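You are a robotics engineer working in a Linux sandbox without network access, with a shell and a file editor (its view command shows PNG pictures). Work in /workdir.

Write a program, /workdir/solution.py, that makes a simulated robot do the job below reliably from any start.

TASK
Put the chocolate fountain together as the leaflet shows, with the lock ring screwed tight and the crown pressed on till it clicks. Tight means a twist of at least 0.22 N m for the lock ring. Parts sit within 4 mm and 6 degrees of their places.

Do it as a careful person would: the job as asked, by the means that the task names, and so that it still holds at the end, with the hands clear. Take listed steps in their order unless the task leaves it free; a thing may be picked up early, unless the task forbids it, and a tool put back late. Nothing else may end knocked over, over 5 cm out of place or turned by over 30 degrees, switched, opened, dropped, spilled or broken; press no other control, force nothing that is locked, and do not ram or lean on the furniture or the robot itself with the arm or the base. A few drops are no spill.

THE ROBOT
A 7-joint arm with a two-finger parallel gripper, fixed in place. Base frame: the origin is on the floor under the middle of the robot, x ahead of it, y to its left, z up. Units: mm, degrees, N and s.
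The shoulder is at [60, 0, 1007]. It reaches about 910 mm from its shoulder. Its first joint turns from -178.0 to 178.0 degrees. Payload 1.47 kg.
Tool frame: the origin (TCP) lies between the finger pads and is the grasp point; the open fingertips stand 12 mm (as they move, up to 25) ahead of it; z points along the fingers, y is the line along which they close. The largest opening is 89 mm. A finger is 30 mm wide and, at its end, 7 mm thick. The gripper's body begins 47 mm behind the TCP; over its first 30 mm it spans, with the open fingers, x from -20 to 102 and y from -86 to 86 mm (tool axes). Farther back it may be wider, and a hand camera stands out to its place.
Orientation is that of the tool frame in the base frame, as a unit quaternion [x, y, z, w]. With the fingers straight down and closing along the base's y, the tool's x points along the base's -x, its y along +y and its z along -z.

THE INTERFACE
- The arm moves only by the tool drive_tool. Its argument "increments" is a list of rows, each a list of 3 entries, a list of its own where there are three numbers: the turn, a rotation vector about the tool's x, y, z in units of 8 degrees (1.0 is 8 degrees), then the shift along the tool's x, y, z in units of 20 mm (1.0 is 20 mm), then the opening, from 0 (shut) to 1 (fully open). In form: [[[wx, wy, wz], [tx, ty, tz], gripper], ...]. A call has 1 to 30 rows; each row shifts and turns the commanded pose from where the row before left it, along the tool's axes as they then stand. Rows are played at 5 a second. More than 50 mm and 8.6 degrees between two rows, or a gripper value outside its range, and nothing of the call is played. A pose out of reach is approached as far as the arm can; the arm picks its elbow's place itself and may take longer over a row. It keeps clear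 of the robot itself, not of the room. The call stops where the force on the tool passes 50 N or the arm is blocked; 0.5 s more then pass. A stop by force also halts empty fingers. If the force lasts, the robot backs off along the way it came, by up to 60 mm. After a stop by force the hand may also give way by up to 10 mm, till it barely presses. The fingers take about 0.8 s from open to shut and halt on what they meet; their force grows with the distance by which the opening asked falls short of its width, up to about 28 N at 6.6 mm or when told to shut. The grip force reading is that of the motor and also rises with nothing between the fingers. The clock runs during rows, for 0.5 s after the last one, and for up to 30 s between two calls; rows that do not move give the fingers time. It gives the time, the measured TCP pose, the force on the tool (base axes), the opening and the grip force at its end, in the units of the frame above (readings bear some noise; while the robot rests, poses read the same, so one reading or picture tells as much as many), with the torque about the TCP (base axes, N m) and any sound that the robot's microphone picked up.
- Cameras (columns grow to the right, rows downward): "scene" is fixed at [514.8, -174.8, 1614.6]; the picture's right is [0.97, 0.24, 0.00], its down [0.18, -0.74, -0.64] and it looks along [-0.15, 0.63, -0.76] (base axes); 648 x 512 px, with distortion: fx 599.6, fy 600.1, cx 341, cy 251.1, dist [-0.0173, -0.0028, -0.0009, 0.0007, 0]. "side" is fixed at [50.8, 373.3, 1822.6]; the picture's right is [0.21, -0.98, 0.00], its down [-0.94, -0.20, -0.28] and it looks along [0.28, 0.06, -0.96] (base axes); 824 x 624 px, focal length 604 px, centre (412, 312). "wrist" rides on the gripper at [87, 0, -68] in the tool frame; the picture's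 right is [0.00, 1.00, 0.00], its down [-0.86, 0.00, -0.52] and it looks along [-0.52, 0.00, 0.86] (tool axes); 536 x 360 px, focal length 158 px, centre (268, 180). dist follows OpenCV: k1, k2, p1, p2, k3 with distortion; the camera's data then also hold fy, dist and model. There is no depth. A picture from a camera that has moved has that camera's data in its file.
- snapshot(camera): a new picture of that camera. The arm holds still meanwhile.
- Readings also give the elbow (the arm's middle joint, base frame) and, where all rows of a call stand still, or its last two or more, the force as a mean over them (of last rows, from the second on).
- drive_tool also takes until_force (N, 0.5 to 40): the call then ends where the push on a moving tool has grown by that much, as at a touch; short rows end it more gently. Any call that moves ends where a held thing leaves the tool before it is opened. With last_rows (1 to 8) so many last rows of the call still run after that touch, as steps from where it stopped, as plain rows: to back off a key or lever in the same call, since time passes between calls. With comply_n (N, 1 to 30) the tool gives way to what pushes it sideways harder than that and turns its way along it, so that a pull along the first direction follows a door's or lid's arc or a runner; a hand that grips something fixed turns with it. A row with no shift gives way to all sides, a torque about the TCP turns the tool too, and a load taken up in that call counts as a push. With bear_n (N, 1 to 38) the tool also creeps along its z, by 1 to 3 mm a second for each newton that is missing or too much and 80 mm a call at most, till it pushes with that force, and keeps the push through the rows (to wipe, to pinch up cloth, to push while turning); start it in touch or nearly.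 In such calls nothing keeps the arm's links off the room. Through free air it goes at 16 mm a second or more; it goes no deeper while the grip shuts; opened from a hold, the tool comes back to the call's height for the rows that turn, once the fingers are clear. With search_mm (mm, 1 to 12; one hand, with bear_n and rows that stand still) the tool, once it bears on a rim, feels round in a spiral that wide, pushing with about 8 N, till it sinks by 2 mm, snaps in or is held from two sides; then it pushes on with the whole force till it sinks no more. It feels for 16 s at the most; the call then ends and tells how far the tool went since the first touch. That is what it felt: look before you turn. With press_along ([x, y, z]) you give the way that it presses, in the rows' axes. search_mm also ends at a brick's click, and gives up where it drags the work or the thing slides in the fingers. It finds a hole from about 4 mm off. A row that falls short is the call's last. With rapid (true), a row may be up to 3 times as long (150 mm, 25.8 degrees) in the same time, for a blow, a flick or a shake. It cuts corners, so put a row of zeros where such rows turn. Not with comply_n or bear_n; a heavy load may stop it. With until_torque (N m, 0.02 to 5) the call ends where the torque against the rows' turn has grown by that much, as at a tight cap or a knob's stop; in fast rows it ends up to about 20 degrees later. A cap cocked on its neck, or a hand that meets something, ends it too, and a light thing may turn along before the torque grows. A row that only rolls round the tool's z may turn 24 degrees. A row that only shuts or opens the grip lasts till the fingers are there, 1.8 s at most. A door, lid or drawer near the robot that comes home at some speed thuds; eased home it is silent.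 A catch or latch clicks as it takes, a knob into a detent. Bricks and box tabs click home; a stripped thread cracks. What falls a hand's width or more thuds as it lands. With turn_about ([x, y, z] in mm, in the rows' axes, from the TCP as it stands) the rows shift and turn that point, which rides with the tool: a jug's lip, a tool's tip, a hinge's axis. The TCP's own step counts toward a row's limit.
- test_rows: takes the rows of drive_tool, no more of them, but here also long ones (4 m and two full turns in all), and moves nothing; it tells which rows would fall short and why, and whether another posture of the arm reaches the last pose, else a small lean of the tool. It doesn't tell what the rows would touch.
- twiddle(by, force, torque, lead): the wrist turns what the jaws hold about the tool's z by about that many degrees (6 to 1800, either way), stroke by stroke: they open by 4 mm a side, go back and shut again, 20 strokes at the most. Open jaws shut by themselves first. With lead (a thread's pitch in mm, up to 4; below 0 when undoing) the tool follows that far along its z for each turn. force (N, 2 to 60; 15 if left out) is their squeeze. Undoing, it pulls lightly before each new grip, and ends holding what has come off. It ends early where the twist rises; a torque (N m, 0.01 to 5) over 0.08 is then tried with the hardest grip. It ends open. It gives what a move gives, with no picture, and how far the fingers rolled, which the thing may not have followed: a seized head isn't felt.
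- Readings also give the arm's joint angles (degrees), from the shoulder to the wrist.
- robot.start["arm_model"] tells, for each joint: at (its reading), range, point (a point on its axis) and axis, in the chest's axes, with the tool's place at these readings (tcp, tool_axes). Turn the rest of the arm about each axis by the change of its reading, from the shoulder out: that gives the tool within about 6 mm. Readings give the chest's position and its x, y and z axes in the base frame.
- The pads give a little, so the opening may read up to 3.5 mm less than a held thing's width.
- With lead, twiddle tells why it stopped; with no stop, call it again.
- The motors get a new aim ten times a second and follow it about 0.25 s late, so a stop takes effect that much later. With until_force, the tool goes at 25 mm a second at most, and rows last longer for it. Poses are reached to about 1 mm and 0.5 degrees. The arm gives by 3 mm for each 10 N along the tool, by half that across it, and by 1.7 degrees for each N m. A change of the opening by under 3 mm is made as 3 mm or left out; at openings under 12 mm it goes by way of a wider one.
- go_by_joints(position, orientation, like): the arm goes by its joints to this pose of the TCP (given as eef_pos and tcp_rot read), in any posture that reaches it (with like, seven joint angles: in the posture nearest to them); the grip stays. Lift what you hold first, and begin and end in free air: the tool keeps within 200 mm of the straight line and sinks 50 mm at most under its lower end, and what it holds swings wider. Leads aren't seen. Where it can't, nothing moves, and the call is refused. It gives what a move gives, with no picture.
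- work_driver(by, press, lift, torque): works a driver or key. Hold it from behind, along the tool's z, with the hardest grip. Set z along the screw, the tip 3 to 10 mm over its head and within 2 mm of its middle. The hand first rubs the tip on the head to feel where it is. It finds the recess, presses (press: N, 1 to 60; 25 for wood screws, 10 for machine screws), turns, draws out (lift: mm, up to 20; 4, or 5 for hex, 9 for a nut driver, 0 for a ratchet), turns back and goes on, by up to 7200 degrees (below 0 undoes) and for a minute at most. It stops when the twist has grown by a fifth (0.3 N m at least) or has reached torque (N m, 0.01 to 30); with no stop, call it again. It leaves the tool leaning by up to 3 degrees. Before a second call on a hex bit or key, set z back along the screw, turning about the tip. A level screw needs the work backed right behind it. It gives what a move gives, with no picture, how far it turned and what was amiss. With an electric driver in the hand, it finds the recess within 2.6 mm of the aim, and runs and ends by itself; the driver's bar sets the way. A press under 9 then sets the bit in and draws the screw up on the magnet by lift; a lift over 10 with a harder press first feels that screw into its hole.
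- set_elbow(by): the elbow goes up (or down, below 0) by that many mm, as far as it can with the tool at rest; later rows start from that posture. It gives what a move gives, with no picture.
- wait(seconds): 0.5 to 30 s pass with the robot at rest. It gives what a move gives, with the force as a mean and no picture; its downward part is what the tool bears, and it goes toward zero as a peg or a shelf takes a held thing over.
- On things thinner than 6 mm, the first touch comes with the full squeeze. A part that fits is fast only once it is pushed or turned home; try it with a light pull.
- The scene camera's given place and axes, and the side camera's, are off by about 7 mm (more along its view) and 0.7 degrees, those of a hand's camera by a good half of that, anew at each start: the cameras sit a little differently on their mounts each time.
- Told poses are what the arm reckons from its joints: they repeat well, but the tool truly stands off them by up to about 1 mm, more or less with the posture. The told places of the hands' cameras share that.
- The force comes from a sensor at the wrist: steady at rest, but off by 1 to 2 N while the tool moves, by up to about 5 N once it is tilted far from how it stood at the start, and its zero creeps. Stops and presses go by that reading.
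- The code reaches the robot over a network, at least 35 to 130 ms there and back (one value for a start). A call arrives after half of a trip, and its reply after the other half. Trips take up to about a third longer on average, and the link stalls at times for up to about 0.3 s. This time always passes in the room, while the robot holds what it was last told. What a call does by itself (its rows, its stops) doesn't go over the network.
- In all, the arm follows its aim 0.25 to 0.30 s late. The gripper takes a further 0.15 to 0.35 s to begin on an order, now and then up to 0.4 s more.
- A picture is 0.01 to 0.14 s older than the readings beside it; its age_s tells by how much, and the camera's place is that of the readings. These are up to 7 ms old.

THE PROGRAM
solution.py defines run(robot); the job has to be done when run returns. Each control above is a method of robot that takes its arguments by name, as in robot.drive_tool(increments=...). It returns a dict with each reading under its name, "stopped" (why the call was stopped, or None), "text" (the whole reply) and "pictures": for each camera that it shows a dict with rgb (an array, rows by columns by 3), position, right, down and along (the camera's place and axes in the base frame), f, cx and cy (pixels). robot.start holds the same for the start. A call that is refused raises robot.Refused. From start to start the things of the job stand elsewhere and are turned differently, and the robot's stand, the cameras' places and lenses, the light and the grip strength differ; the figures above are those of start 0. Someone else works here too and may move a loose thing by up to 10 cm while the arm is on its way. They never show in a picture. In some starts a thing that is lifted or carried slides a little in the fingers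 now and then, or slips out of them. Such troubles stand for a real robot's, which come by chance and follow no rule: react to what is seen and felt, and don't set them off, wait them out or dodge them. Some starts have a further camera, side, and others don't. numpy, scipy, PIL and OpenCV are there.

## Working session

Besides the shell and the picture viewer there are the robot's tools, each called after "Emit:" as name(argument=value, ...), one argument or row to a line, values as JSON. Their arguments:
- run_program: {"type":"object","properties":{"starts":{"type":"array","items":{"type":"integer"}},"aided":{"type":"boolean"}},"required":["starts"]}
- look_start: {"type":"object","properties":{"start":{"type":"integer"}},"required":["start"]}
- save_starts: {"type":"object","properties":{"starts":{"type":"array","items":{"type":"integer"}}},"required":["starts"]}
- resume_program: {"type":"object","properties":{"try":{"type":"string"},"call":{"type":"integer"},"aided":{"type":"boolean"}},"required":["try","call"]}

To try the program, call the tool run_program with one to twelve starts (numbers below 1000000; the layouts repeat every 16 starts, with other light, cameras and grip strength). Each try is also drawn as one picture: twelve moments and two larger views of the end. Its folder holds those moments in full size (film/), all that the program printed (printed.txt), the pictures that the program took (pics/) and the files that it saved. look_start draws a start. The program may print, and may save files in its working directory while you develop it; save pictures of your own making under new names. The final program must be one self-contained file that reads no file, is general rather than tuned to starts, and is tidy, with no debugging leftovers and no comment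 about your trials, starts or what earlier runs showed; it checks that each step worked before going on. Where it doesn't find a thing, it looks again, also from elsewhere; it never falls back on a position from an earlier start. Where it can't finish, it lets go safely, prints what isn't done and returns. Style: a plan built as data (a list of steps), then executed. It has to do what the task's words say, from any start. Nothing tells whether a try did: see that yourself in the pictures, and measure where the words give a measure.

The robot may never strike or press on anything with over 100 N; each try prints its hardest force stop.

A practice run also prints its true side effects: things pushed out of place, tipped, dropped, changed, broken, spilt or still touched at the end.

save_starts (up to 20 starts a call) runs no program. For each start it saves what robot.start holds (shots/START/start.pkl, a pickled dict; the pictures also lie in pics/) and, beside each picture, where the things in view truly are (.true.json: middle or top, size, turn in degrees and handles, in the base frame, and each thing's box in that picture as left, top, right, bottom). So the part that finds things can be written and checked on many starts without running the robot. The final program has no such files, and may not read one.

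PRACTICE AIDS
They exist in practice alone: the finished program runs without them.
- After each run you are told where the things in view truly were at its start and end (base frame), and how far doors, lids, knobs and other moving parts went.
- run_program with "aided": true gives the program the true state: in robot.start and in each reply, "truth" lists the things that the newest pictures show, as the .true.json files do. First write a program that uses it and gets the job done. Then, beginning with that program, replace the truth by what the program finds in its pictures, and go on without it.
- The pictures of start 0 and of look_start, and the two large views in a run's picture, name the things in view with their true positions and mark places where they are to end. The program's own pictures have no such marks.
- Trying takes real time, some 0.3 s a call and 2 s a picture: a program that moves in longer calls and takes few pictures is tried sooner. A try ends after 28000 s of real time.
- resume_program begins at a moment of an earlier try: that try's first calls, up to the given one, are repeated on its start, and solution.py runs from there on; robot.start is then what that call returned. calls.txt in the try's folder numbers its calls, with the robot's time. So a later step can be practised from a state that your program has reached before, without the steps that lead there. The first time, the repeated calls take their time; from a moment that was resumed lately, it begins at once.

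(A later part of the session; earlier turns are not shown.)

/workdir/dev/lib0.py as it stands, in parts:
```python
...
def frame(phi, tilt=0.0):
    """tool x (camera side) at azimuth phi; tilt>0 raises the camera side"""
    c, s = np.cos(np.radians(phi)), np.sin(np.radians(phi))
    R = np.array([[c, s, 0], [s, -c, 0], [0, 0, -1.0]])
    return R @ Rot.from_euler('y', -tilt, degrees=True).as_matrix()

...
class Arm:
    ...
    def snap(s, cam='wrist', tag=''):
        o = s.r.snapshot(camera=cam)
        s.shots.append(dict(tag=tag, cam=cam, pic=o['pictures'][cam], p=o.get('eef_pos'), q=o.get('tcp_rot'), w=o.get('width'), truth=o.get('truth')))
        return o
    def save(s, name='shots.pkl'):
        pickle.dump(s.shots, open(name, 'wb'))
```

View /workdir/tmp/a.png

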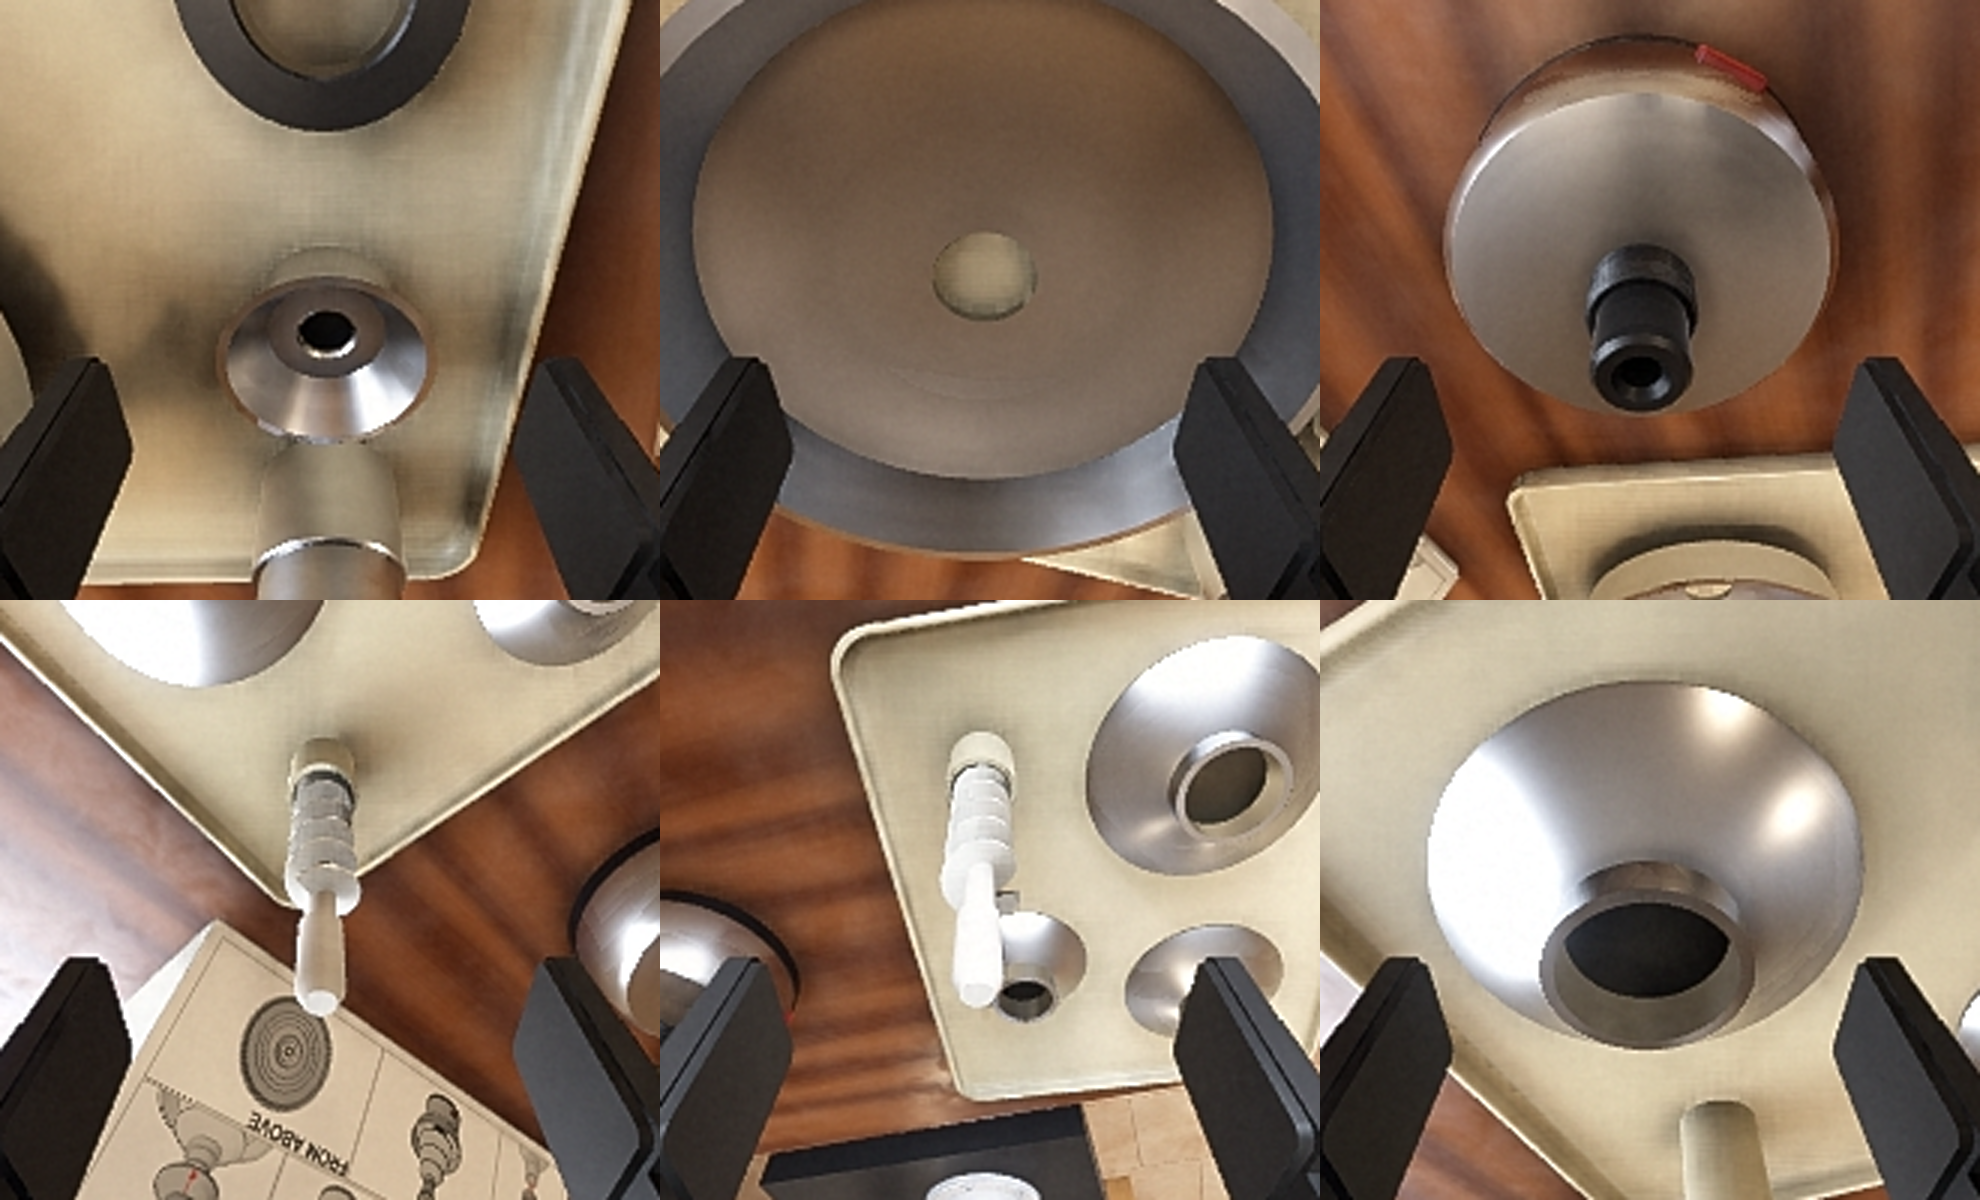

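```bash
cd /workdir; cat > dev/geo.py <<'EOF'
import pickle, cv2, numpy as np
from scipy.spatial.transform import Rotation as Rot
from scipy.optimize import least_squares, minimize
from scipy.ndimage import map_coordinates
S=pickle.load(open('runs/003_start1/shots.pkl','rb'))
def cam(s,x):
    p=s['pic']; R=np.array([p['right'],p['down'],p['along']]).T
    return p['position']+R@x[:3], R@Rot.from_rotvec(x[3:6],degrees=True).as_matrix()
def proj(s,x,P):
    o,R=cam(s,x); q=(P-o)@R
    return q[...,:2]/np.maximum(q[...,2:],1)*158+[267.5,179.5]
def grads(s,sig):
    im=cv2.GaussianBlur(np.sqrt(s['pic']['rgb'].astype(np.float32)+5),(0,0),sig)
    return cv2.Sobel(im,-1,1,0)/8, cv2.Sobel(im,-1,0,1)/8
th=np.linspace(0,2*np.pi,60,endpoint=False); U=np.c_[np.cos(th),np.sin(th),0*th]; Tn=np.c_[-np.sin(th),np.cos(th),0*th]
def score(s,G,x,c,r,z):
    r=np.atleast_1d(r)[:,None,None]; z=np.atleast_1d(z)[:,None,None]
    P=c+r*U+z*np.array([0,0,1.]); uv=proj(s,x,P); t=proj(s,x,P+Tn*.1)-uv; t/=np.linalg.norm(t,axis=-1,keepdims=True)+1e-9
    m=uv.astype(np.float32)
    gx=cv2.remap(G[0],m,None,cv2.INTER_LINEAR); gy=cv2.remap(G[1],m,None,cv2.INTER_LINEAR)
    gn=np.linalg.norm(gx*t[...,1:]-gy*t[...,:1],axis=-1); gt=np.linalg.norm(gx*t[...,:1]+gy*t[...,1:],axis=-1)
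    return np.sqrt(np.maximum(gn-gt,0)).mean(1)
def foot(s,n):
    t=[t for t in s['truth'] if t['name']==n][0]; return np.array([*t['centre'][:2],t['foot_top_z'][0]])
K={'lock ring':[(27,16)],'large fountain tier':[(63,1)],'medium fountain tier':[(53,1)],'small fountain tier':[(43,1)],'fountain basin':[(90.5,42)]}
x=np.zeros(6)
for sig in (2.5,1.2,.6):
    G=[grads(s,sig) for s in S]
    J=[(s,g,foot(s,n),r,z) for s,g in zip(S,G) for n in K for r,z in K[n] if np.linalg.norm(foot(s,n)[:2]-s['p'][:2])<170]
    f=lambda x:-sum(score(s,g,x*[3,3,3,.5,.5,.5],c,r,z)[0] for s,g,c,r,z in J)
    x=minimize(f,x/[3,3,3,.5,.5,.5],method='BFGS',options=dict(eps=.03,maxiter=30)).x*[3,3,3,.5,.5,.5]; print(x.round(2),f(x/[3,3,3,.5,.5,.5])/len(J))
np.save('tmp/x1.npy',x)
G=[grads(s,.4) for s in S]
from scipy.ndimage import maximum_filter
out=[]
for n,Rm,H in [('fountain tower',32,140),('fountain crown',32,34),('lock ring',32,22),('fountain basin',96,48),('chocolate fountain base',72,104),('auger',22,166),('large fountain tier',68,38),('medium fountain tier',58,38),('small fountain tier',48,38)]:
    rs=np.arange(2,Rm,.25); zs=np.arange(-4,H,.25)
    M=np.zeros((len(zs),len(rs))); k=0
    for i,(s,g) in enumerate(zip(S,G)):
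        c=foot(s,n)
        if i==30 or np.linalg.norm(c+[0,0,H/2]-s['pic']['position'])>260: continue
        uv=proj(s,x,c+[0,0,H/2])
        if not(30<uv[0]<500 and 20<uv[1]<290): continue
        k+=1
        for j,z in enumerate(zs): M[j]+=score(s,g,x,c,rs,z+0*rs)
    M/=k
    pk=np.argwhere((M==maximum_filter(M,9))&(M>.45*M.max()))
    print(n,k,sorted([(round(M[a,b],2).item(),rs[b].item(),zs[a].item()) for a,b in pk])[::-1][:14])
    im=cv2.applyColorMap((255*(M/M.max())**1.3).astype(np.uint8)[::-1],cv2.COLORMAP_INFERNO); out.append(im)
can=np.zeros((700,1300,3),np.uint8)
for im,(a,b) in zip(out,[(0,0),(0,520),(0,650),(170,520),(0,130),(0,420),(390,520),(390,800),(390,1040)]): can[a:a+im.shape[0],b:b+im.shape[1]]=im
cv2.imwrite('tmp/a.png',can)
EOF
time python3 dev/geo.py
```

```text
Traceback (most recent call last):
  File "/workdir/dev/geo.py", line 29, in <module>
    J=[(s,g,foot(s,n),r,z) for s,g in zip(S,G) for n in K for r,z in K[n] if np.linalg.norm(foot(s,n)[:2]-s['p'][:2])<170]
                                                                                                          ~~~~~~^^^^
TypeError: 'NoneType' object is not subscriptable

real	0m0.681s
user	0m0.588s
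sys	0m0.221s
```

View /workdir/tmp/a.png

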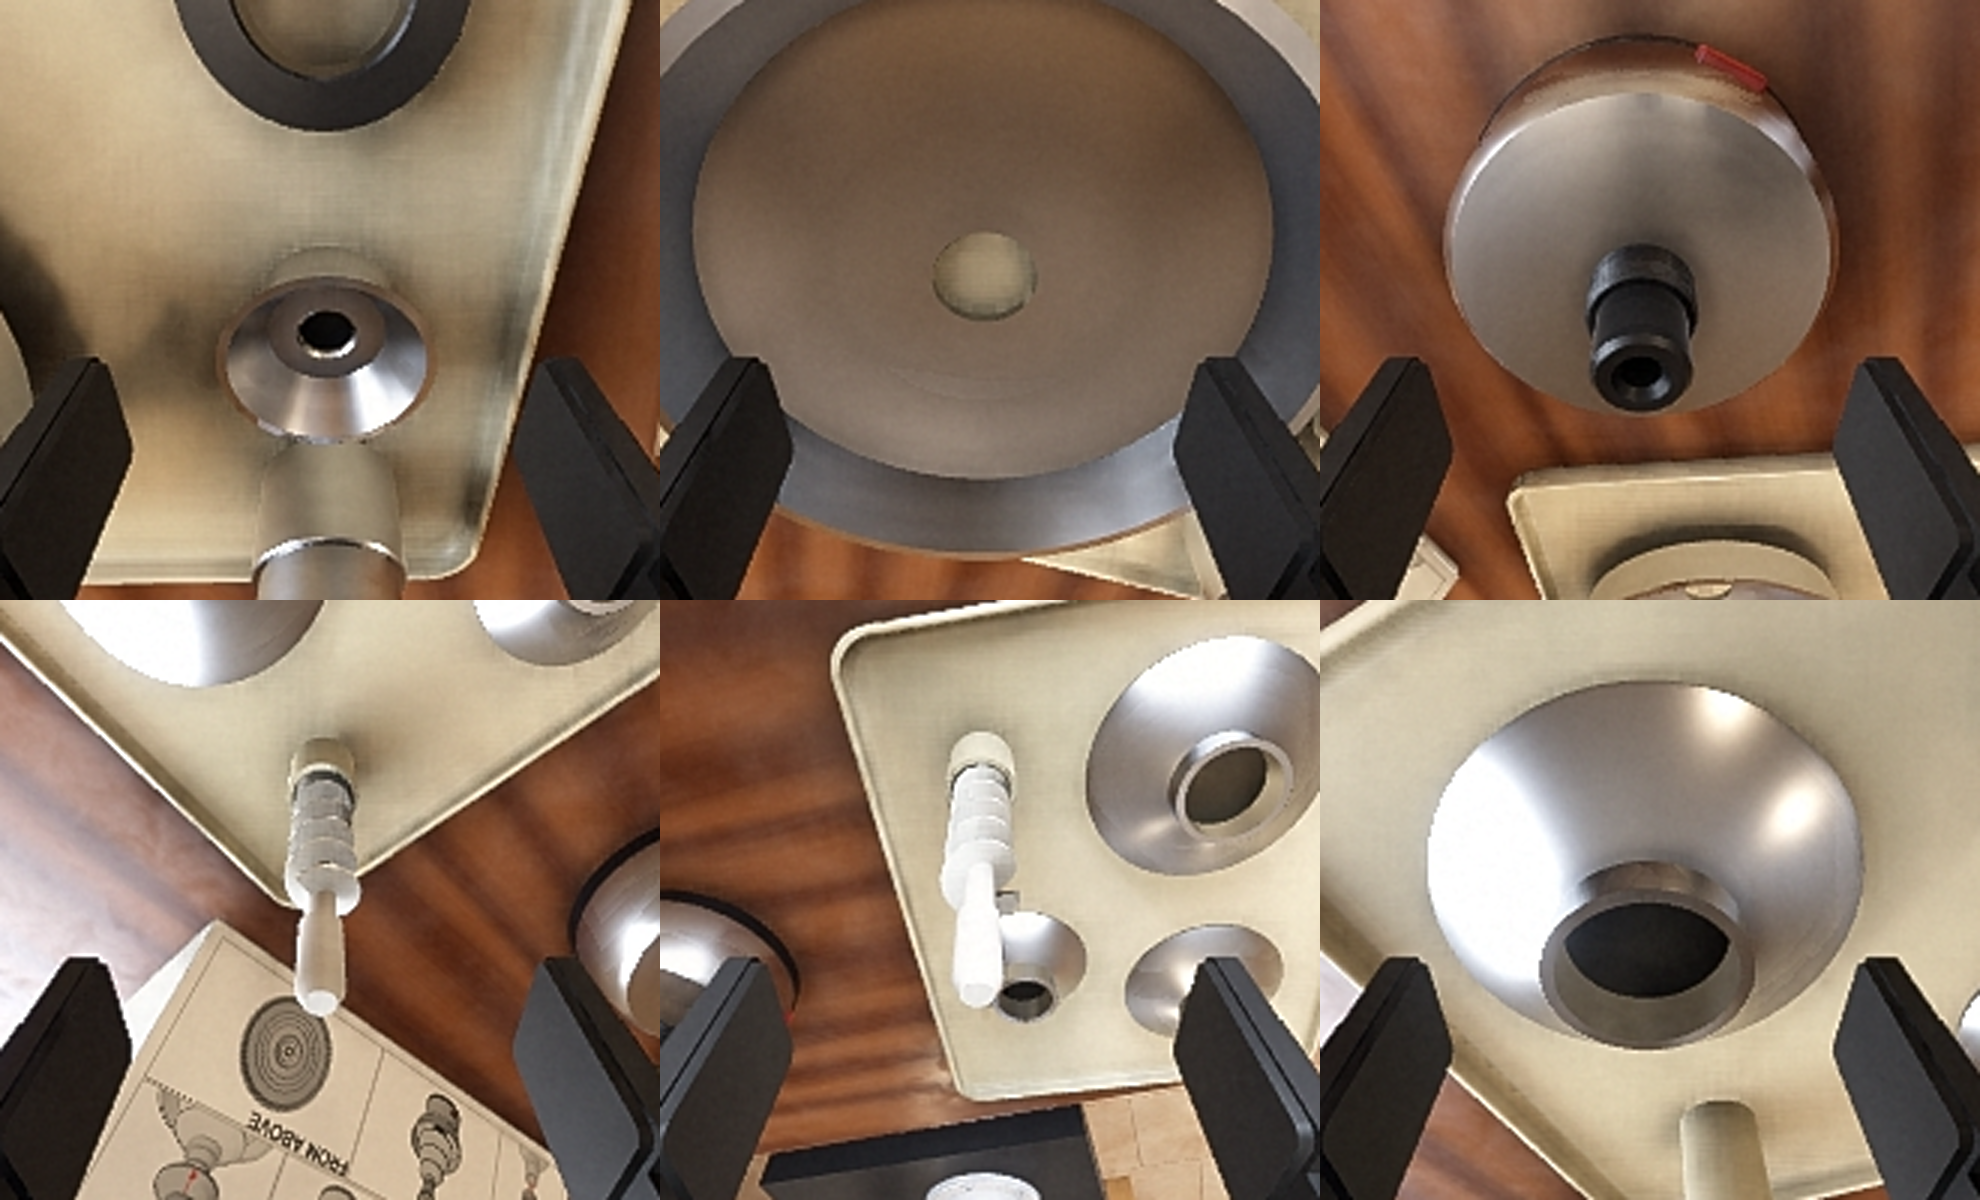

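```bash
cd /workdir; sed -i "s/-s\['p'\]\[:2\])<170/-(s['pic']['position']+168*s['pic']['along'])[:2])<170/" dev/geo.py; sed -i "s/p=o.get('eef_pos'), q=o.get('tcp_rot'), w=o.get('width')/p=s.p, R=s.R, w=s.o['width']/" dev/lib0.py; time python3 dev/geo.py
```

```text
[ 0.33  2.81  7.03 -0.15  0.38  0.1 ] -0.5690272075820996
[ 0.28  2.31  8.48 -0.15  0.43  0.06] -0.7533340480528057
[ 0.26  2.07  8.45 -0.12  0.43  0.06] -0.881798937629617
fountain tower 5 [(1.55, 14.25, 132.75), (0.81, 17.5, 96.5), (0.79, 16.0, 97.25), (0.73, 22.0, 25.25), (0.72, 22.5, 34.0), (0.72, 22.5, 28.25)]
fountain crown 8 [(1.29, 7.25, 11.25), (1.01, 24.5, 26.5), (0.84, 27.0, 26.5), (0.79, 15.5, 13.0), (0.67, 4.75, 18.25)]
lock ring 6 [(1.22, 17.0, 15.0), (1.2, 26.75, 15.25), (0.74, 29.0, 4.25), (0.69, 26.5, -1.0), (0.6, 17.25, -0.5), (0.59, 31.5, 11.75), (0.56, 20.0, -2.75), (0.56, 13.0, 5.25)]
fountain basin 4 [(1.26, 16.75, 3.25), (1.05, 81.75, 17.0), (0.89, 87.5, 41.25), (0.88, 15.75, 0.5), (0.75, 92.25, 41.5), (0.65, 13.25, 5.75), (0.61, 93.25, 38.75), (0.61, 89.75, 11.0), (0.57, 85.75, 45.0)]
chocolate fountain base 4 [(1.36, 12.0, 96.5), (1.34, 57.0, 58.25), (1.18, 60.0, 54.5), (1.14, 5.0, 95.0), (1.12, 7.0, 98.0), (0.91, 15.25, 75.5), (0.88, 9.5, 94.75), (0.87, 16.0, 60.25), (0.82, 16.25, 71.5), (0.8, 7.0, 91.5), (0.77, 13.0, 75.25), (0.69, 11.75, 70.0), (0.67, 5.0, 103.75), (0.62, 3.0, 86.75)]
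auger 5 [(0.99, 4.0, 159.25), (0.8, 11.25, 36.5), (0.76, 14.0, 41.75), (0.73, 13.25, 33.75), (0.72, 14.0, 36.0), (0.7, 13.75, 45.25), (0.69, 11.75, 47.0), (0.69, 11.5, 45.25), (0.68, 16.25, 2.0), (0.66, 15.25, -2.5), (0.66, 15.0, -3.75), (0.58, 11.75, 114.5), (0.55, 12.25, 111.25), (0.55, 6.25, 150.0)]
large fountain tier 4 [(1.2, 22.5, 31.5), (1.17, 26.0, 31.25), (1.12, 22.25, 16.25), (1.07, 63.25, 1.25), (0.68, 16.75, 21.75), (0.56, 26.5, 19.75)]
medium fountain tier 6 [(1.67, 19.25, 31.25), (0.96, 23.0, 31.25), (0.85, 53.0, 1.5), (0.78, 19.0, 16.5), (0.77, 20.25, 15.0)]
small fountain tier 7 [(1.0, 16.5, 31.75), (0.75, 20.25, 31.25), (0.7, 43.0, 0.5), (0.57, 16.5, 16.5), (0.49, 8.25, 24.0), (0.48, 13.5, 19.25), (0.45, 5.25, 21.75)]
real	0m22.231s
user	0m21.983s
sys	0m0.448s
```

View /workdir/tmp/a.png

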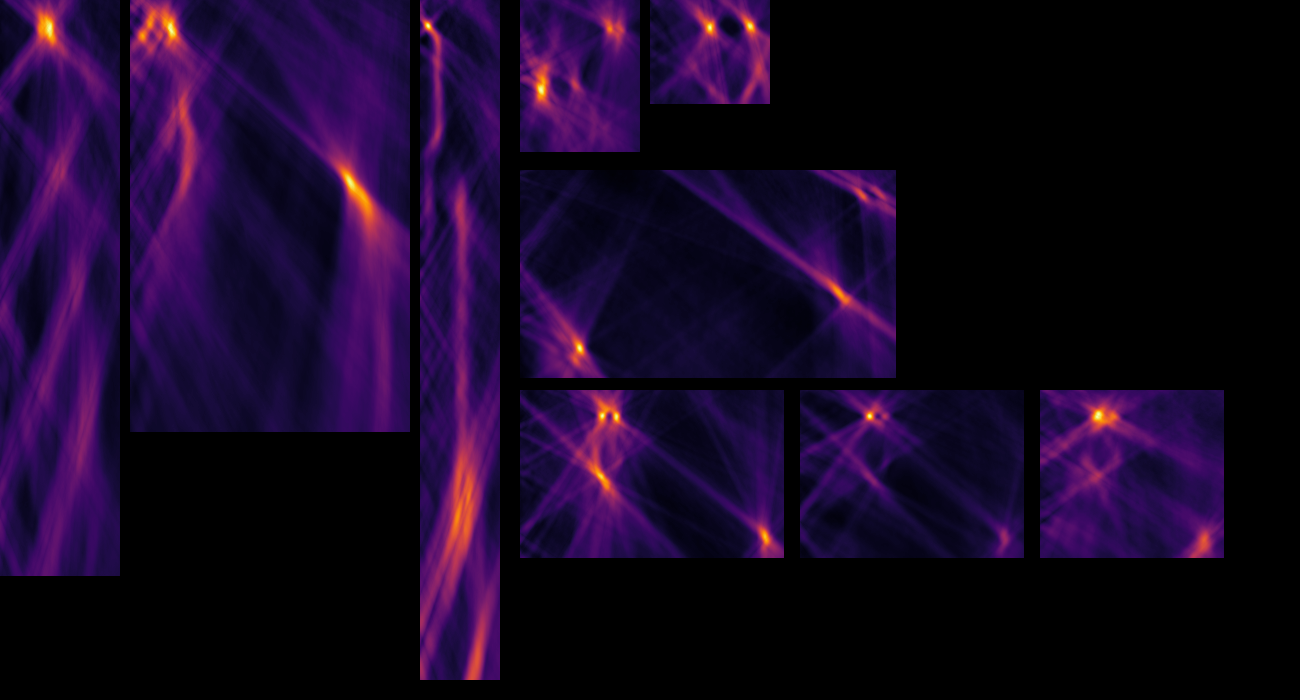

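```bash
cd /workdir; python3 -c "
import pickle,cv2,numpy as np,json
ims=[]
for s,n in [(1,'fountain tower'),(13,'fountain tower'),(5,'auger'),(8,'auger'),(5,'chocolate fountain base'),(1,'fountain crown'),(5,'fountain crown'),(4,'large fountain tier')]:
    d=pickle.load(open(f'shots/{s}/start.pkl','rb'))
    im=cv2.copyMakeBorder(d['pictures']['scene']['rgb'][:,:,::-1],100,100,100,100,cv2.BORDER_CONSTANT)
    b=[t for t in json.load(open(f'shots/{s}/pics/000_scene.true.json'))['things'] if t['name']==n][0]['box']
    x,y=(b[0]+b[2])//2+100,(b[1]+b[3])//2+100
    ims.append(cv2.resize(im[y-60:y+60,x-55:x+55],None,fx=4,fy=4,interpolation=cv2.INTER_CUBIC))
g=[]
for s,x,y in [(1,335,85),(4,150,85),(13,335,85),(12,430,150)]:
    d=pickle.load(open(f'shots/{s}/start.pkl','rb'))
    im=cv2.copyMakeBorder(d['pictures']['scene']['rgb'][:,:,::-1],100,100,100,100,cv2.BORDER_CONSTANT); x+=100;y+=100
    g.append(cv2.resize(im[y-88:y+88,x-88:x+88],(440,440),interpolation=cv2.INTER_CUBIC))
cv2.imwrite('tmp/b.png',np.vstack([np.hstack(ims[:4]),np.hstack(ims[4:]),np.hstack(g)]))
"
```

```text
(no output)
```

View /workdir/tmp/b.png

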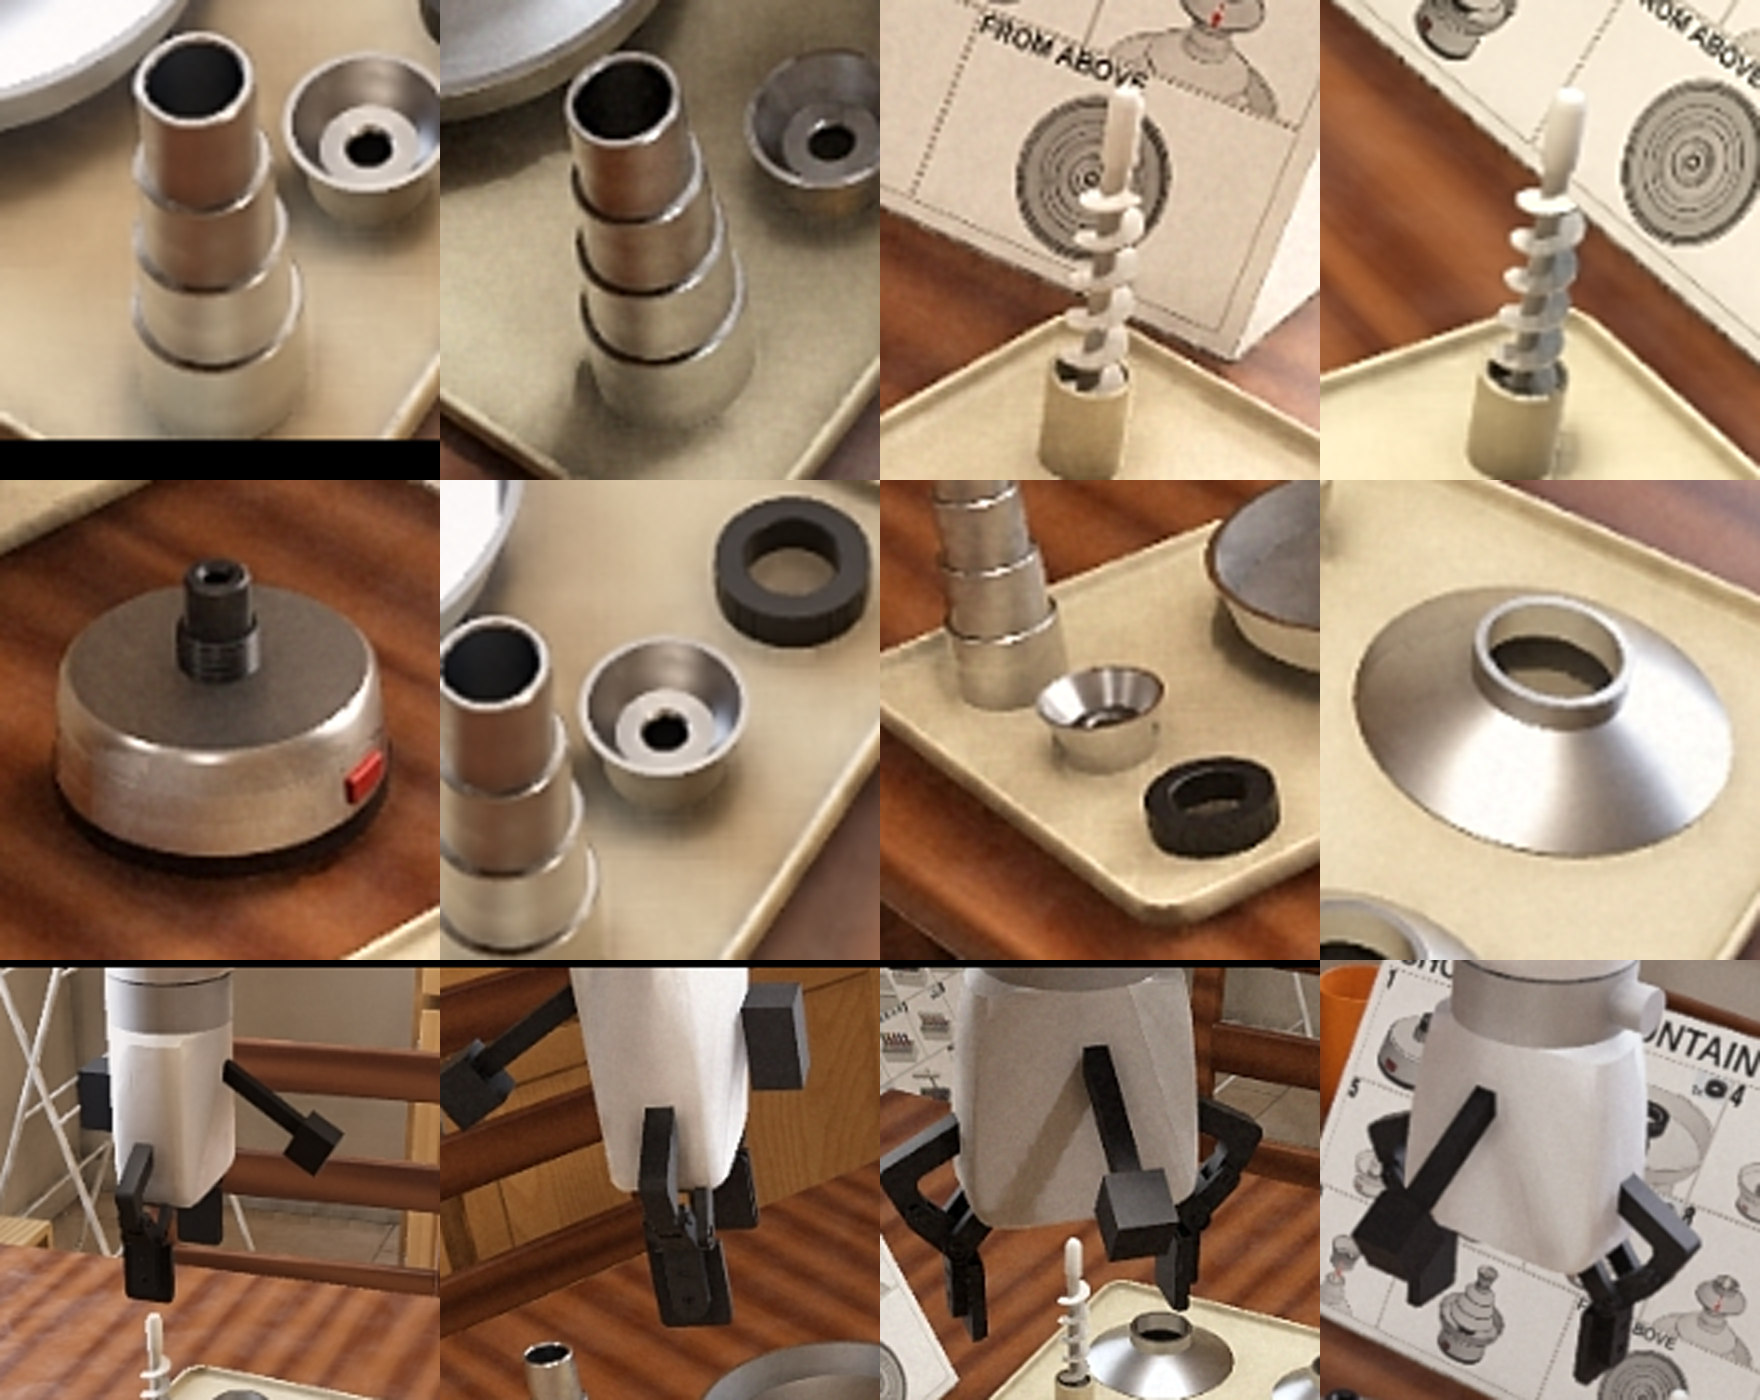

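```bash
cd /workdir; cat > dev/kin_test.py <<'EOF'
import pickle,re,numpy as np,time,cv2
from scipy.spatial.transform import Rotation as Rot
def rod(v): return cv2.Rodrigues(np.asarray(v,float))[0]
class K:
    def __init__(s,st):
        m=st['arm_model']; c=np.array(st['chest position'])
        s.at=np.radians(m['at']); s.pt=np.array(m['point'])+c; s.ax=np.array(m['axis']); s.tcp=np.array(m['tcp'])+c; s.R=np.array(m['tool_axes']).T
    def fk(s,q):
        R=np.eye(3);t=np.zeros(3);P=[];A=[]
        for p,a,d in zip(s.pt,s.ax,q-s.at):
            P.append(R@p+t);A.append(R@a); R=R@rod(a*d); t=P[-1]-R@p
        return R@s.tcp+t,R@s.R,np.array(P),np.array(A)
    def step(s,q,p,R,w,home=None,k=0):
        for i in range(3):
            p0,R0,P,A=s.fk(q)
            J=np.vstack([np.cross(A,p0-P).T/300,A.T]); e=np.r_[(p-p0)/300,Rot.from_matrix(R@R0.T).as_rotvec()]
            Ji=w[:,None]*J.T@np.linalg.inv(J@(w[:,None]*J.T)+1e-5*np.eye(6))
            q=q+Ji@e
        return q
for run,st in (('003_start1',1),('002_start0',0)):
    k=K(pickle.load(open(f'shots/{st}/start.pkl','rb')))
    L=[l for l in open(f'runs/{run}/printed.txt') if l.startswith('move') and ' None ' in l]
    Q=np.radians([eval(re.findall(r'\[[^\]]*\]',l)[-1]) for l in L])
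    Pm=[np.array(re.findall(r'\[([^\]]*)\]',l)[0].split(),float)+np.array(re.findall(r'\[([^\]]*)\]',l)[1].split(),float) for l in L]
    print('fk err',np.abs([k.fk(q)[0]-p for q,p in zip(Q,Pm)]).max(0))
    E=[]
    for a,b in zip(Q,Q[1:]):
        p0,R0=k.fk(a)[:2];p1,R1=k.fk(b)[:2]; rv=Rot.from_matrix(R0.T@R1).as_rotvec(); q=a
        for t in np.linspace(0,1,15)[1:]: q=k.step(q,p0+t*(p1-p0),R0@rod(rv*t),np.ones(7))
        E.append((np.degrees(np.abs(q-b).max()),np.degrees(np.abs(a-b)[2])))
    print(' '.join('%.0f/%.0f'%e for e in E))
d=pickle.load(open('shots/1/start.pkl','rb')); print(d['arm_model']['tool_axes'],Rot.from_quat(d['tcp_rot']).as_matrix().round(4).tolist(), d['pictures']['wrist']['position'])
for s in range(6):
    d=pickle.load(open(f'shots/{s}/start.pkl','rb')); R=Rot.from_quat(d['tcp_rot']).as_matrix(); w=d['pictures']['wrist']; print((R.T@(w['position']-d['eef_pos'])).round(1),(R.T@w['along']).round(3),(R.T@w['right']).round(3))
EOF
python3 dev/kin_test.py
```

```text
fk err [1.03654031 0.90572092 0.80171137]
2/14 2/4 1/29 1/19 1/2 1/20 0/0 1/18 0/0 2/2 1/15 0/0 1/1 5/2 1/3 1/0 4/10 0/0 6/8 4/11 1/1 4/6 0/0 2/13 0/0 0/0 0/9 0/0 0/4 1/17 0/1 1/20 0/0 1/22 0/0 1/6 2/22 0/0 2/15 3/15 0/3 2/8 0/0 2/7 0/0 5/3 0/13 0/0 2/12 3/9 5/5 3/5 0/0 2/12 0/0 0/0 3/11 0/0 5/2 3/9 2/1 1/4 0/0 2/1 3/8 0/0 1/8 0/17 2/7 6/8 0/0 5/7 0/0 2/2 2/20 0/0 0/4 0/10 0/25 0/1 0/0 0/15 0/1 0/23 0/12
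fk err [0.98399077 0.60977413 0.86122843]
2/2 3/7 0/1 0/0 0/18 1/1 1/0 0/9 1/1 2/1 1/1 2/0 0/0 59/0 2/2 1/1 2/0 5/2 3/3 4/0 2/3 132/2 0/0 0/0 0/6 2/2 0/1 0/16 0/11 0/15 0/14 0/4 1/12 0/18 0/17
[[-1.0, -0.0007, -0.001], [-0.0007, 1.0, -0.0004], [0.001, -0.0004, -1.0]] [[-1.0, -0.002, 0.002], [-0.002, 1.0, 0.0], [-0.002, -0.0, -1.0]] [ 398.   -15.1 1094.9]
[ 87.6   0.3 -68. ] [-0.517 -0.     0.856] [-0.  1.  0.]
[ 87.6  -0.4 -68.3] [-0.518 -0.001  0.855] [-0.     1.     0.001]
[ 87.6   0.6 -68.2] [-0.518 -0.     0.855] [0.    1.    0.001]
[ 85.1   0.6 -63.7] [-0.518 -0.002  0.855] [0.    1.    0.002]
[ 87.2   1.  -68.3] [-0.517 -0.     0.856] [-0.001  1.    -0.   ]
[ 87.6   0.1 -68.1] [-0.517  0.001  0.856] [-0.001  1.    -0.002]
```

```bash
cd /workdir; mkdir -p src; cat > src/a_head.py <<'EOF'
"""Puts the chocolate fountain together in the order of its leaflet.

Every part is a body of revolution, so the hand camera finds it by fitting its circular edges:
on the table, between the fingers and on the fountain.  PLAN lists the steps and run() executes
them.  Lengths are in mm, angles in degrees, forces in N; a pose is a 4 x 4 matrix.
"""
from dataclasses import dataclass
from itertools import product

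import cv2
import numpy as np
from numpy.linalg import inv, norm
from scipy.spatial.transform import Rotation

UP = np.array([0.0, 0.0, 1.0])


class Trouble(Exception):
    """A step did not go as it should."""


# ---------------------------------------------------------------------------------- geometry

def pose(shift=(0, 0, 0), turn=(0, 0, 0)):
    """The pose, or stack of poses, with this position and this rotation vector."""
    shift, turn = np.broadcast_arrays(np.asarray(shift, float), np.asarray(turn, float))
    result = np.zeros(shift.shape[:-1] + (4, 4))
    matrices = Rotation.from_rotvec(np.radians(turn).reshape(-1, 3)).as_matrix()
    result[..., :3, :3] = matrices.reshape(shift.shape + (3,))
    result[..., :3, 3] = shift
    result[..., 3, 3] = 1
    return result


def place_of(frame):
    return frame[..., :3, 3]


def turn_of(frame):
    vectors = Rotation.from_matrix(frame[..., :3, :3].reshape(-1, 3, 3)).as_rotvec(degrees=True)
    return vectors.reshape(frame.shape[:-2] + (3,))


def carry(frame, points):
    """Points given in a frame, in the axes that the frame is given in."""
    return np.asarray(points) @ np.swapaxes(frame[..., :3, :3], -1, -2) + frame[..., None, :3, 3]


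def raised(frame, height):
    return pose(np.multiply.outer(height, UP)) @ frame


def spin(angle):
    return pose(turn=np.multiply.outer(angle, UP))


def wrapped(angle):
    return (angle + 180) % 360 - 180


def heading(vector):
    return np.degrees(np.arctan2(vector[..., 1], vector[..., 0]))


def lean_of(frame):
    return np.degrees(np.arccos(np.clip(frame[2, 2], -1, 1)))


def hand_pose(tilt=0.0, roll=0.0):
    """Fingers down with the camera toward +x; tilt swings the fingertips toward +x."""
    return pose(turn=(180, 0, 0)) @ pose(turn=(0, tilt, 0)) @ pose(turn=(roll, 0, 0))


EOF
python3 - <<'EOF'
import sys; sys.path.insert(0,'/workdir/src'); sys.path.insert(0,'/workdir/dev')
from a_head import *
print(hand_pose(30).round(2))
import pickle
S=pickle.load(open('/workdir/runs/002_start0/shots.pkl','rb'))
print(S[10]['pic']['along'],S[10]['pic']['position'])
EOF
```

```text
[[ 0.87  0.    0.5   0.  ]
 [ 0.   -1.   -0.    0.  ]
 [ 0.5   0.   -0.87  0.  ]
 [ 0.    0.    0.    1.  ]]
[ 0.5281  0.7442 -0.409 ] [ 22.8 500.5 856.8]
```

```bash
cd /workdir; cat > src/d_arm.py <<'EOF'
# --------------------------------------------------------------------------------------- arm

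class Chain:
    """The arm's kinematics, for stacks of postures."""

    def __init__(self, start):
        model = start["arm_model"]
        chest = pose(start["chest position"])
        chest[:3, :3] = np.transpose(start["chest axes"])
        self.zero = np.array(model["at"])
        self.limits = np.array(model["range"])
        self.points = carry(chest, model["point"])
        self.axes = np.array(model["axis"]) @ chest[:3, :3].T
        tool_turn = Rotation.from_matrix(np.transpose(model["tool_axes"])).as_rotvec(degrees=True)
        self.tool = chest @ pose(model["tcp"], tool_turn)
        self.shoulder = self.points[0]

    def forward(self, joints):
        """The tool's pose, and a point and the direction of each joint's axis."""
        links = pose(turn=(joints - self.zero)[..., None] * self.axes)
        links[..., :3, 3] = self.points - (links[..., :3, :3] @ self.points[..., None])[..., 0]
        for i in range(1, 7):
            links[..., i, :, :] = links[..., i - 1, :, :] @ links[..., i, :, :]
        points = (links[..., :3, :3] @ self.points[..., None])[..., 0] + place_of(links)
        axes = (links[..., :3, :3] @ self.axes[..., None])[..., 0]
        return links[..., 6, :, :] @ self.tool, points, axes

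    def follow(self, joints, target):
        """The postures that least joint motion leads to on a short way to the target poses."""
        for _ in range(3):
            tool, points, axes = self.forward(joints)
            levers = np.cross(axes, place_of(tool)[:, None] - points) / 300
            jacobian = np.concatenate([levers, axes], -1)
            error = np.concatenate([np.degrees((place_of(target) - place_of(tool)) / 300),
                                    turn_of(target @ inv(tool))], -1)
            normal = jacobian.transpose(0, 2, 1) @ jacobian + 1e-3 * np.eye(6)
            joints = joints + (jacobian @ np.linalg.solve(normal, error[..., None]))[..., 0]
        return joints

    def bearing(self, point):
        return heading(point - self.shoulder)

    def radius(self, point):
        return norm((point - self.shoulder)[..., :2], axis=-1)

    def point_at(self, radius, bearing, height):
        angle = np.radians(bearing)
        return np.stack(np.broadcast_arrays(self.shoulder[0] + radius * np.cos(angle),
                                            self.shoulder[1] + radius * np.sin(angle), height), -1)

    def between(self, first, last, share):
        """The tool part of the way between two poses, on an arc round the shoulder.

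        The camera never passes between the hand and the shoulder, where the last joint ends.
        """
        stances, leans = [], []
        for tool in (first, last):
            point, facing = place_of(tool), heading(tool[..., :3, 1]) + 90
            bearing = self.bearing(point)
            stances.append(np.stack([self.radius(point), bearing, point[..., 2],
                                     wrapped(facing - bearing)], -1))
            leans.append(spin(-facing) @ pose(turn=turn_of(tool)))
        radius, bearing, height, swing = np.moveaxis(
            (1 - share) * stances[0] + share * stances[1], -1, 0)
        lean = leans[0] @ pose(turn=share * turn_of(inv(leans[0]) @ leans[1]))
        return pose(self.point_at(radius, bearing, height)) @ spin(bearing + swing) @ lean


class Arm:
    """Moves the tool and keeps its newest readings."""

    def __init__(self, robot):
        self.robot = robot
        self.chain = Chain(robot.start)
        self.note(robot.start)
        self.opening = min(self.width / FULL_OPENING, 1.0)

    def note(self, reply):
        turn = Rotation.from_quat(reply["tcp_rot"]).as_rotvec(degrees=True)
        self.tool = pose(reply["eef_pos"], turn)
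        self.joints = np.array(reply["joint angles"])
        self.force = np.array(reply["ft_force"])
        self.torque = np.array(reply["wrist_torque"])
        self.width = reply["width"]
        return reply

    def rows(self, poses):
        steps = [inv(first) @ second for first, second in zip([self.tool, *poses], poses)]
        return [[(turn_of(step) / 8).tolist(), (place_of(step) / 20).tolist(), self.opening]
                for step in steps]

    def drive(self, poses, **options):
        """Plays one row for each pose, up to the first stop."""
        rows = self.rows(poses)
        for i in range(0, len(rows), 30):
            reply = self.note(self.robot.drive_tool(increments=rows[i:i + 30], **options))
            if reply["stopped"]:
                break
        return reply

    def line(self, target, step=20.0, **options):
        """Moves straight to the target, by so many mm a row."""
        change = inv(self.tool) @ target
        shift, turn = place_of(change), turn_of(change)
        count = int(max(norm(shift) / step, norm(turn) / 6)) + 1
        shares = np.arange(1, count + 1)[:, None] / count
        return self.drive(list(self.tool @ pose(shares * shift, shares * turn)), **options)

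    def travel(self, *targets):
        """Moves through free air by way of the targets, and makes sure that it got there."""
        poses = []
        for first, last in zip([self.tool, *targets], targets):
            samples = np.array([self.chain.between(first, last, s) for s in np.linspace(0, 1, 9)])
            steps = inv(samples[:-1]) @ samples[1:]
            rows = max(norm(place_of(steps), axis=1).max() / 35, norm(turn_of(steps), axis=1).max() / 8)
            count = int(8 * rows) + 1
            poses += [self.chain.between(first, last, (i + 1) / count) for i in range(count)]
        reply = self.drive(poses)
        miss = inv(self.tool) @ targets[-1]
        if reply["stopped"] or norm(place_of(miss)) > 6 or norm(turn_of(miss)) > 3:
            raise Trouble(reply["stopped"] or "the arm fell short of its aim")

    def grip(self, width):
        self.opening = min(width / FULL_OPENING, 1.0)
        self.drive([self.tool])

    def reaches(self, poses):
        return "fall short" not in self.robot.test_rows(increments=self.rows(poses))["text"]


EOF
cat > dev/rec.py <<'EOF'


# ------------------------------------------------------------ development recorder
import pickle as _pickle, traceback as _tb
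_run = run
LOG = []


class _Recorder:
    def __init__(self, robot):
        self._robot, self.start, self.Refused = robot, robot.start, robot.Refused
        self.n = 0
        LOG.append(("start", {}, robot.start))

    def __getattr__(self, name):
        def call(**kw):
            reply = getattr(self._robot, name)(**kw)
            self.n += 1
            LOG.append((name, kw, reply))
            if "eef_pos" in reply:
                known = ("t", "eef_pos", "tcp_rot", "ft_force", "wrist_torque", "width", "grasp_force", "joint angles", "elbow", "chest position", "chest axes", "joints allow")
                extra = [l for l in reply["text"].split("\n") if not l.startswith(tuple(k + ":" for k in known) + ("joints allow",))]
                opts = {k: v for k, v in kw.items() if k not in ("increments", "position", "orientation", "like", "press_along")}
                _trace.write("#%d %s n%d %s t%.1f p%s F%s T%s w%s g%s %s\n" % (self.n, name[:5], len(kw.get("increments", [])), opts or "", reply["t"], reply["eef_pos"], reply["ft_force"], reply["wrist_torque"], reply["width"], reply["grasp_force"], " | ".join(extra)))
            else:
                _trace.write("#%d %s %s\n" % (self.n, name, reply["text"][:300]))
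            return reply
        return call


def dbg(*a):
    _trace.write("   > " + " ".join(str(np.round(x, 2)) if isinstance(x, (np.ndarray, float)) else str(x) for x in a) + "\n")


_print = print


def print(*a):
    _print(*a)
    _trace.write("PRINT " + " ".join(map(str, a)) + "\n")


def run(robot):
    global _trace
    _trace = open("trace.txt", "w")
    np.set_printoptions(suppress=True, linewidth=200)
    try:
        _run(_Recorder(robot))
    except Exception:
        print(_tb.format_exc())
    finally:
        _trace.close()
        _pickle.dump(LOG, open("log.pkl", "wb"))
EOF
cat src/a_head.py <(echo "FULL_OPENING = 88.8") src/d_arm.py - dev/rec.py > solution.py <<'EOF'
def run(robot):
    arm = Arm(robot); ch = arm.chain
    sc = robot.start["pictures"]["scene"]
    spot = sc["position"] + sc["along"] * (755 - sc["position"][2]) / sc["along"][2]
    b = ch.bearing(spot); print(spot, b)
    first = True
    for db, sw in ((-28, -35), (0, 0), (28, 35)):
        T = pose(ch.point_at(430, b + db, 1030)) @ spin(b + db + sw) @ hand_pose(30)
        if first:
            T0 = raised(T, 30)
            arm.note(robot.go_by_joints(position=place_of(T0).tolist(), orientation=Rotation.from_matrix(T0[:3, :3]).as_quat().tolist(), like=[b + db, -20, 0, 120, 0, 50, -sw]))
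            dbg(arm.joints); first = False
        arm.travel(T)
        robot.snapshot(camera="wrist"); dbg(arm.joints)
    arm.note(robot.set_elbow(by=150)); dbg(arm.joints)
    T = {t["name"]: np.array(t["centre"]) for t in robot.start["truth"]}
    for n, h, sw, tilt in (("fountain tower", 945, 60, 25), ("lock ring", 945, -60, 10), ("chocolate fountain base", 960, 70, 10), ("auger", 965, 0, 30), ("small fountain tier", 960, -70, 50)):
        p = np.r_[T[n][:2], h]
        arm.travel(pose(p) @ spin(ch.bearing(p) + sw) @ hand_pose(tilt))
        robot.snapshot(camera="wrist"); dbg(arm.joints)
EOF
```

```text
(no output)
```

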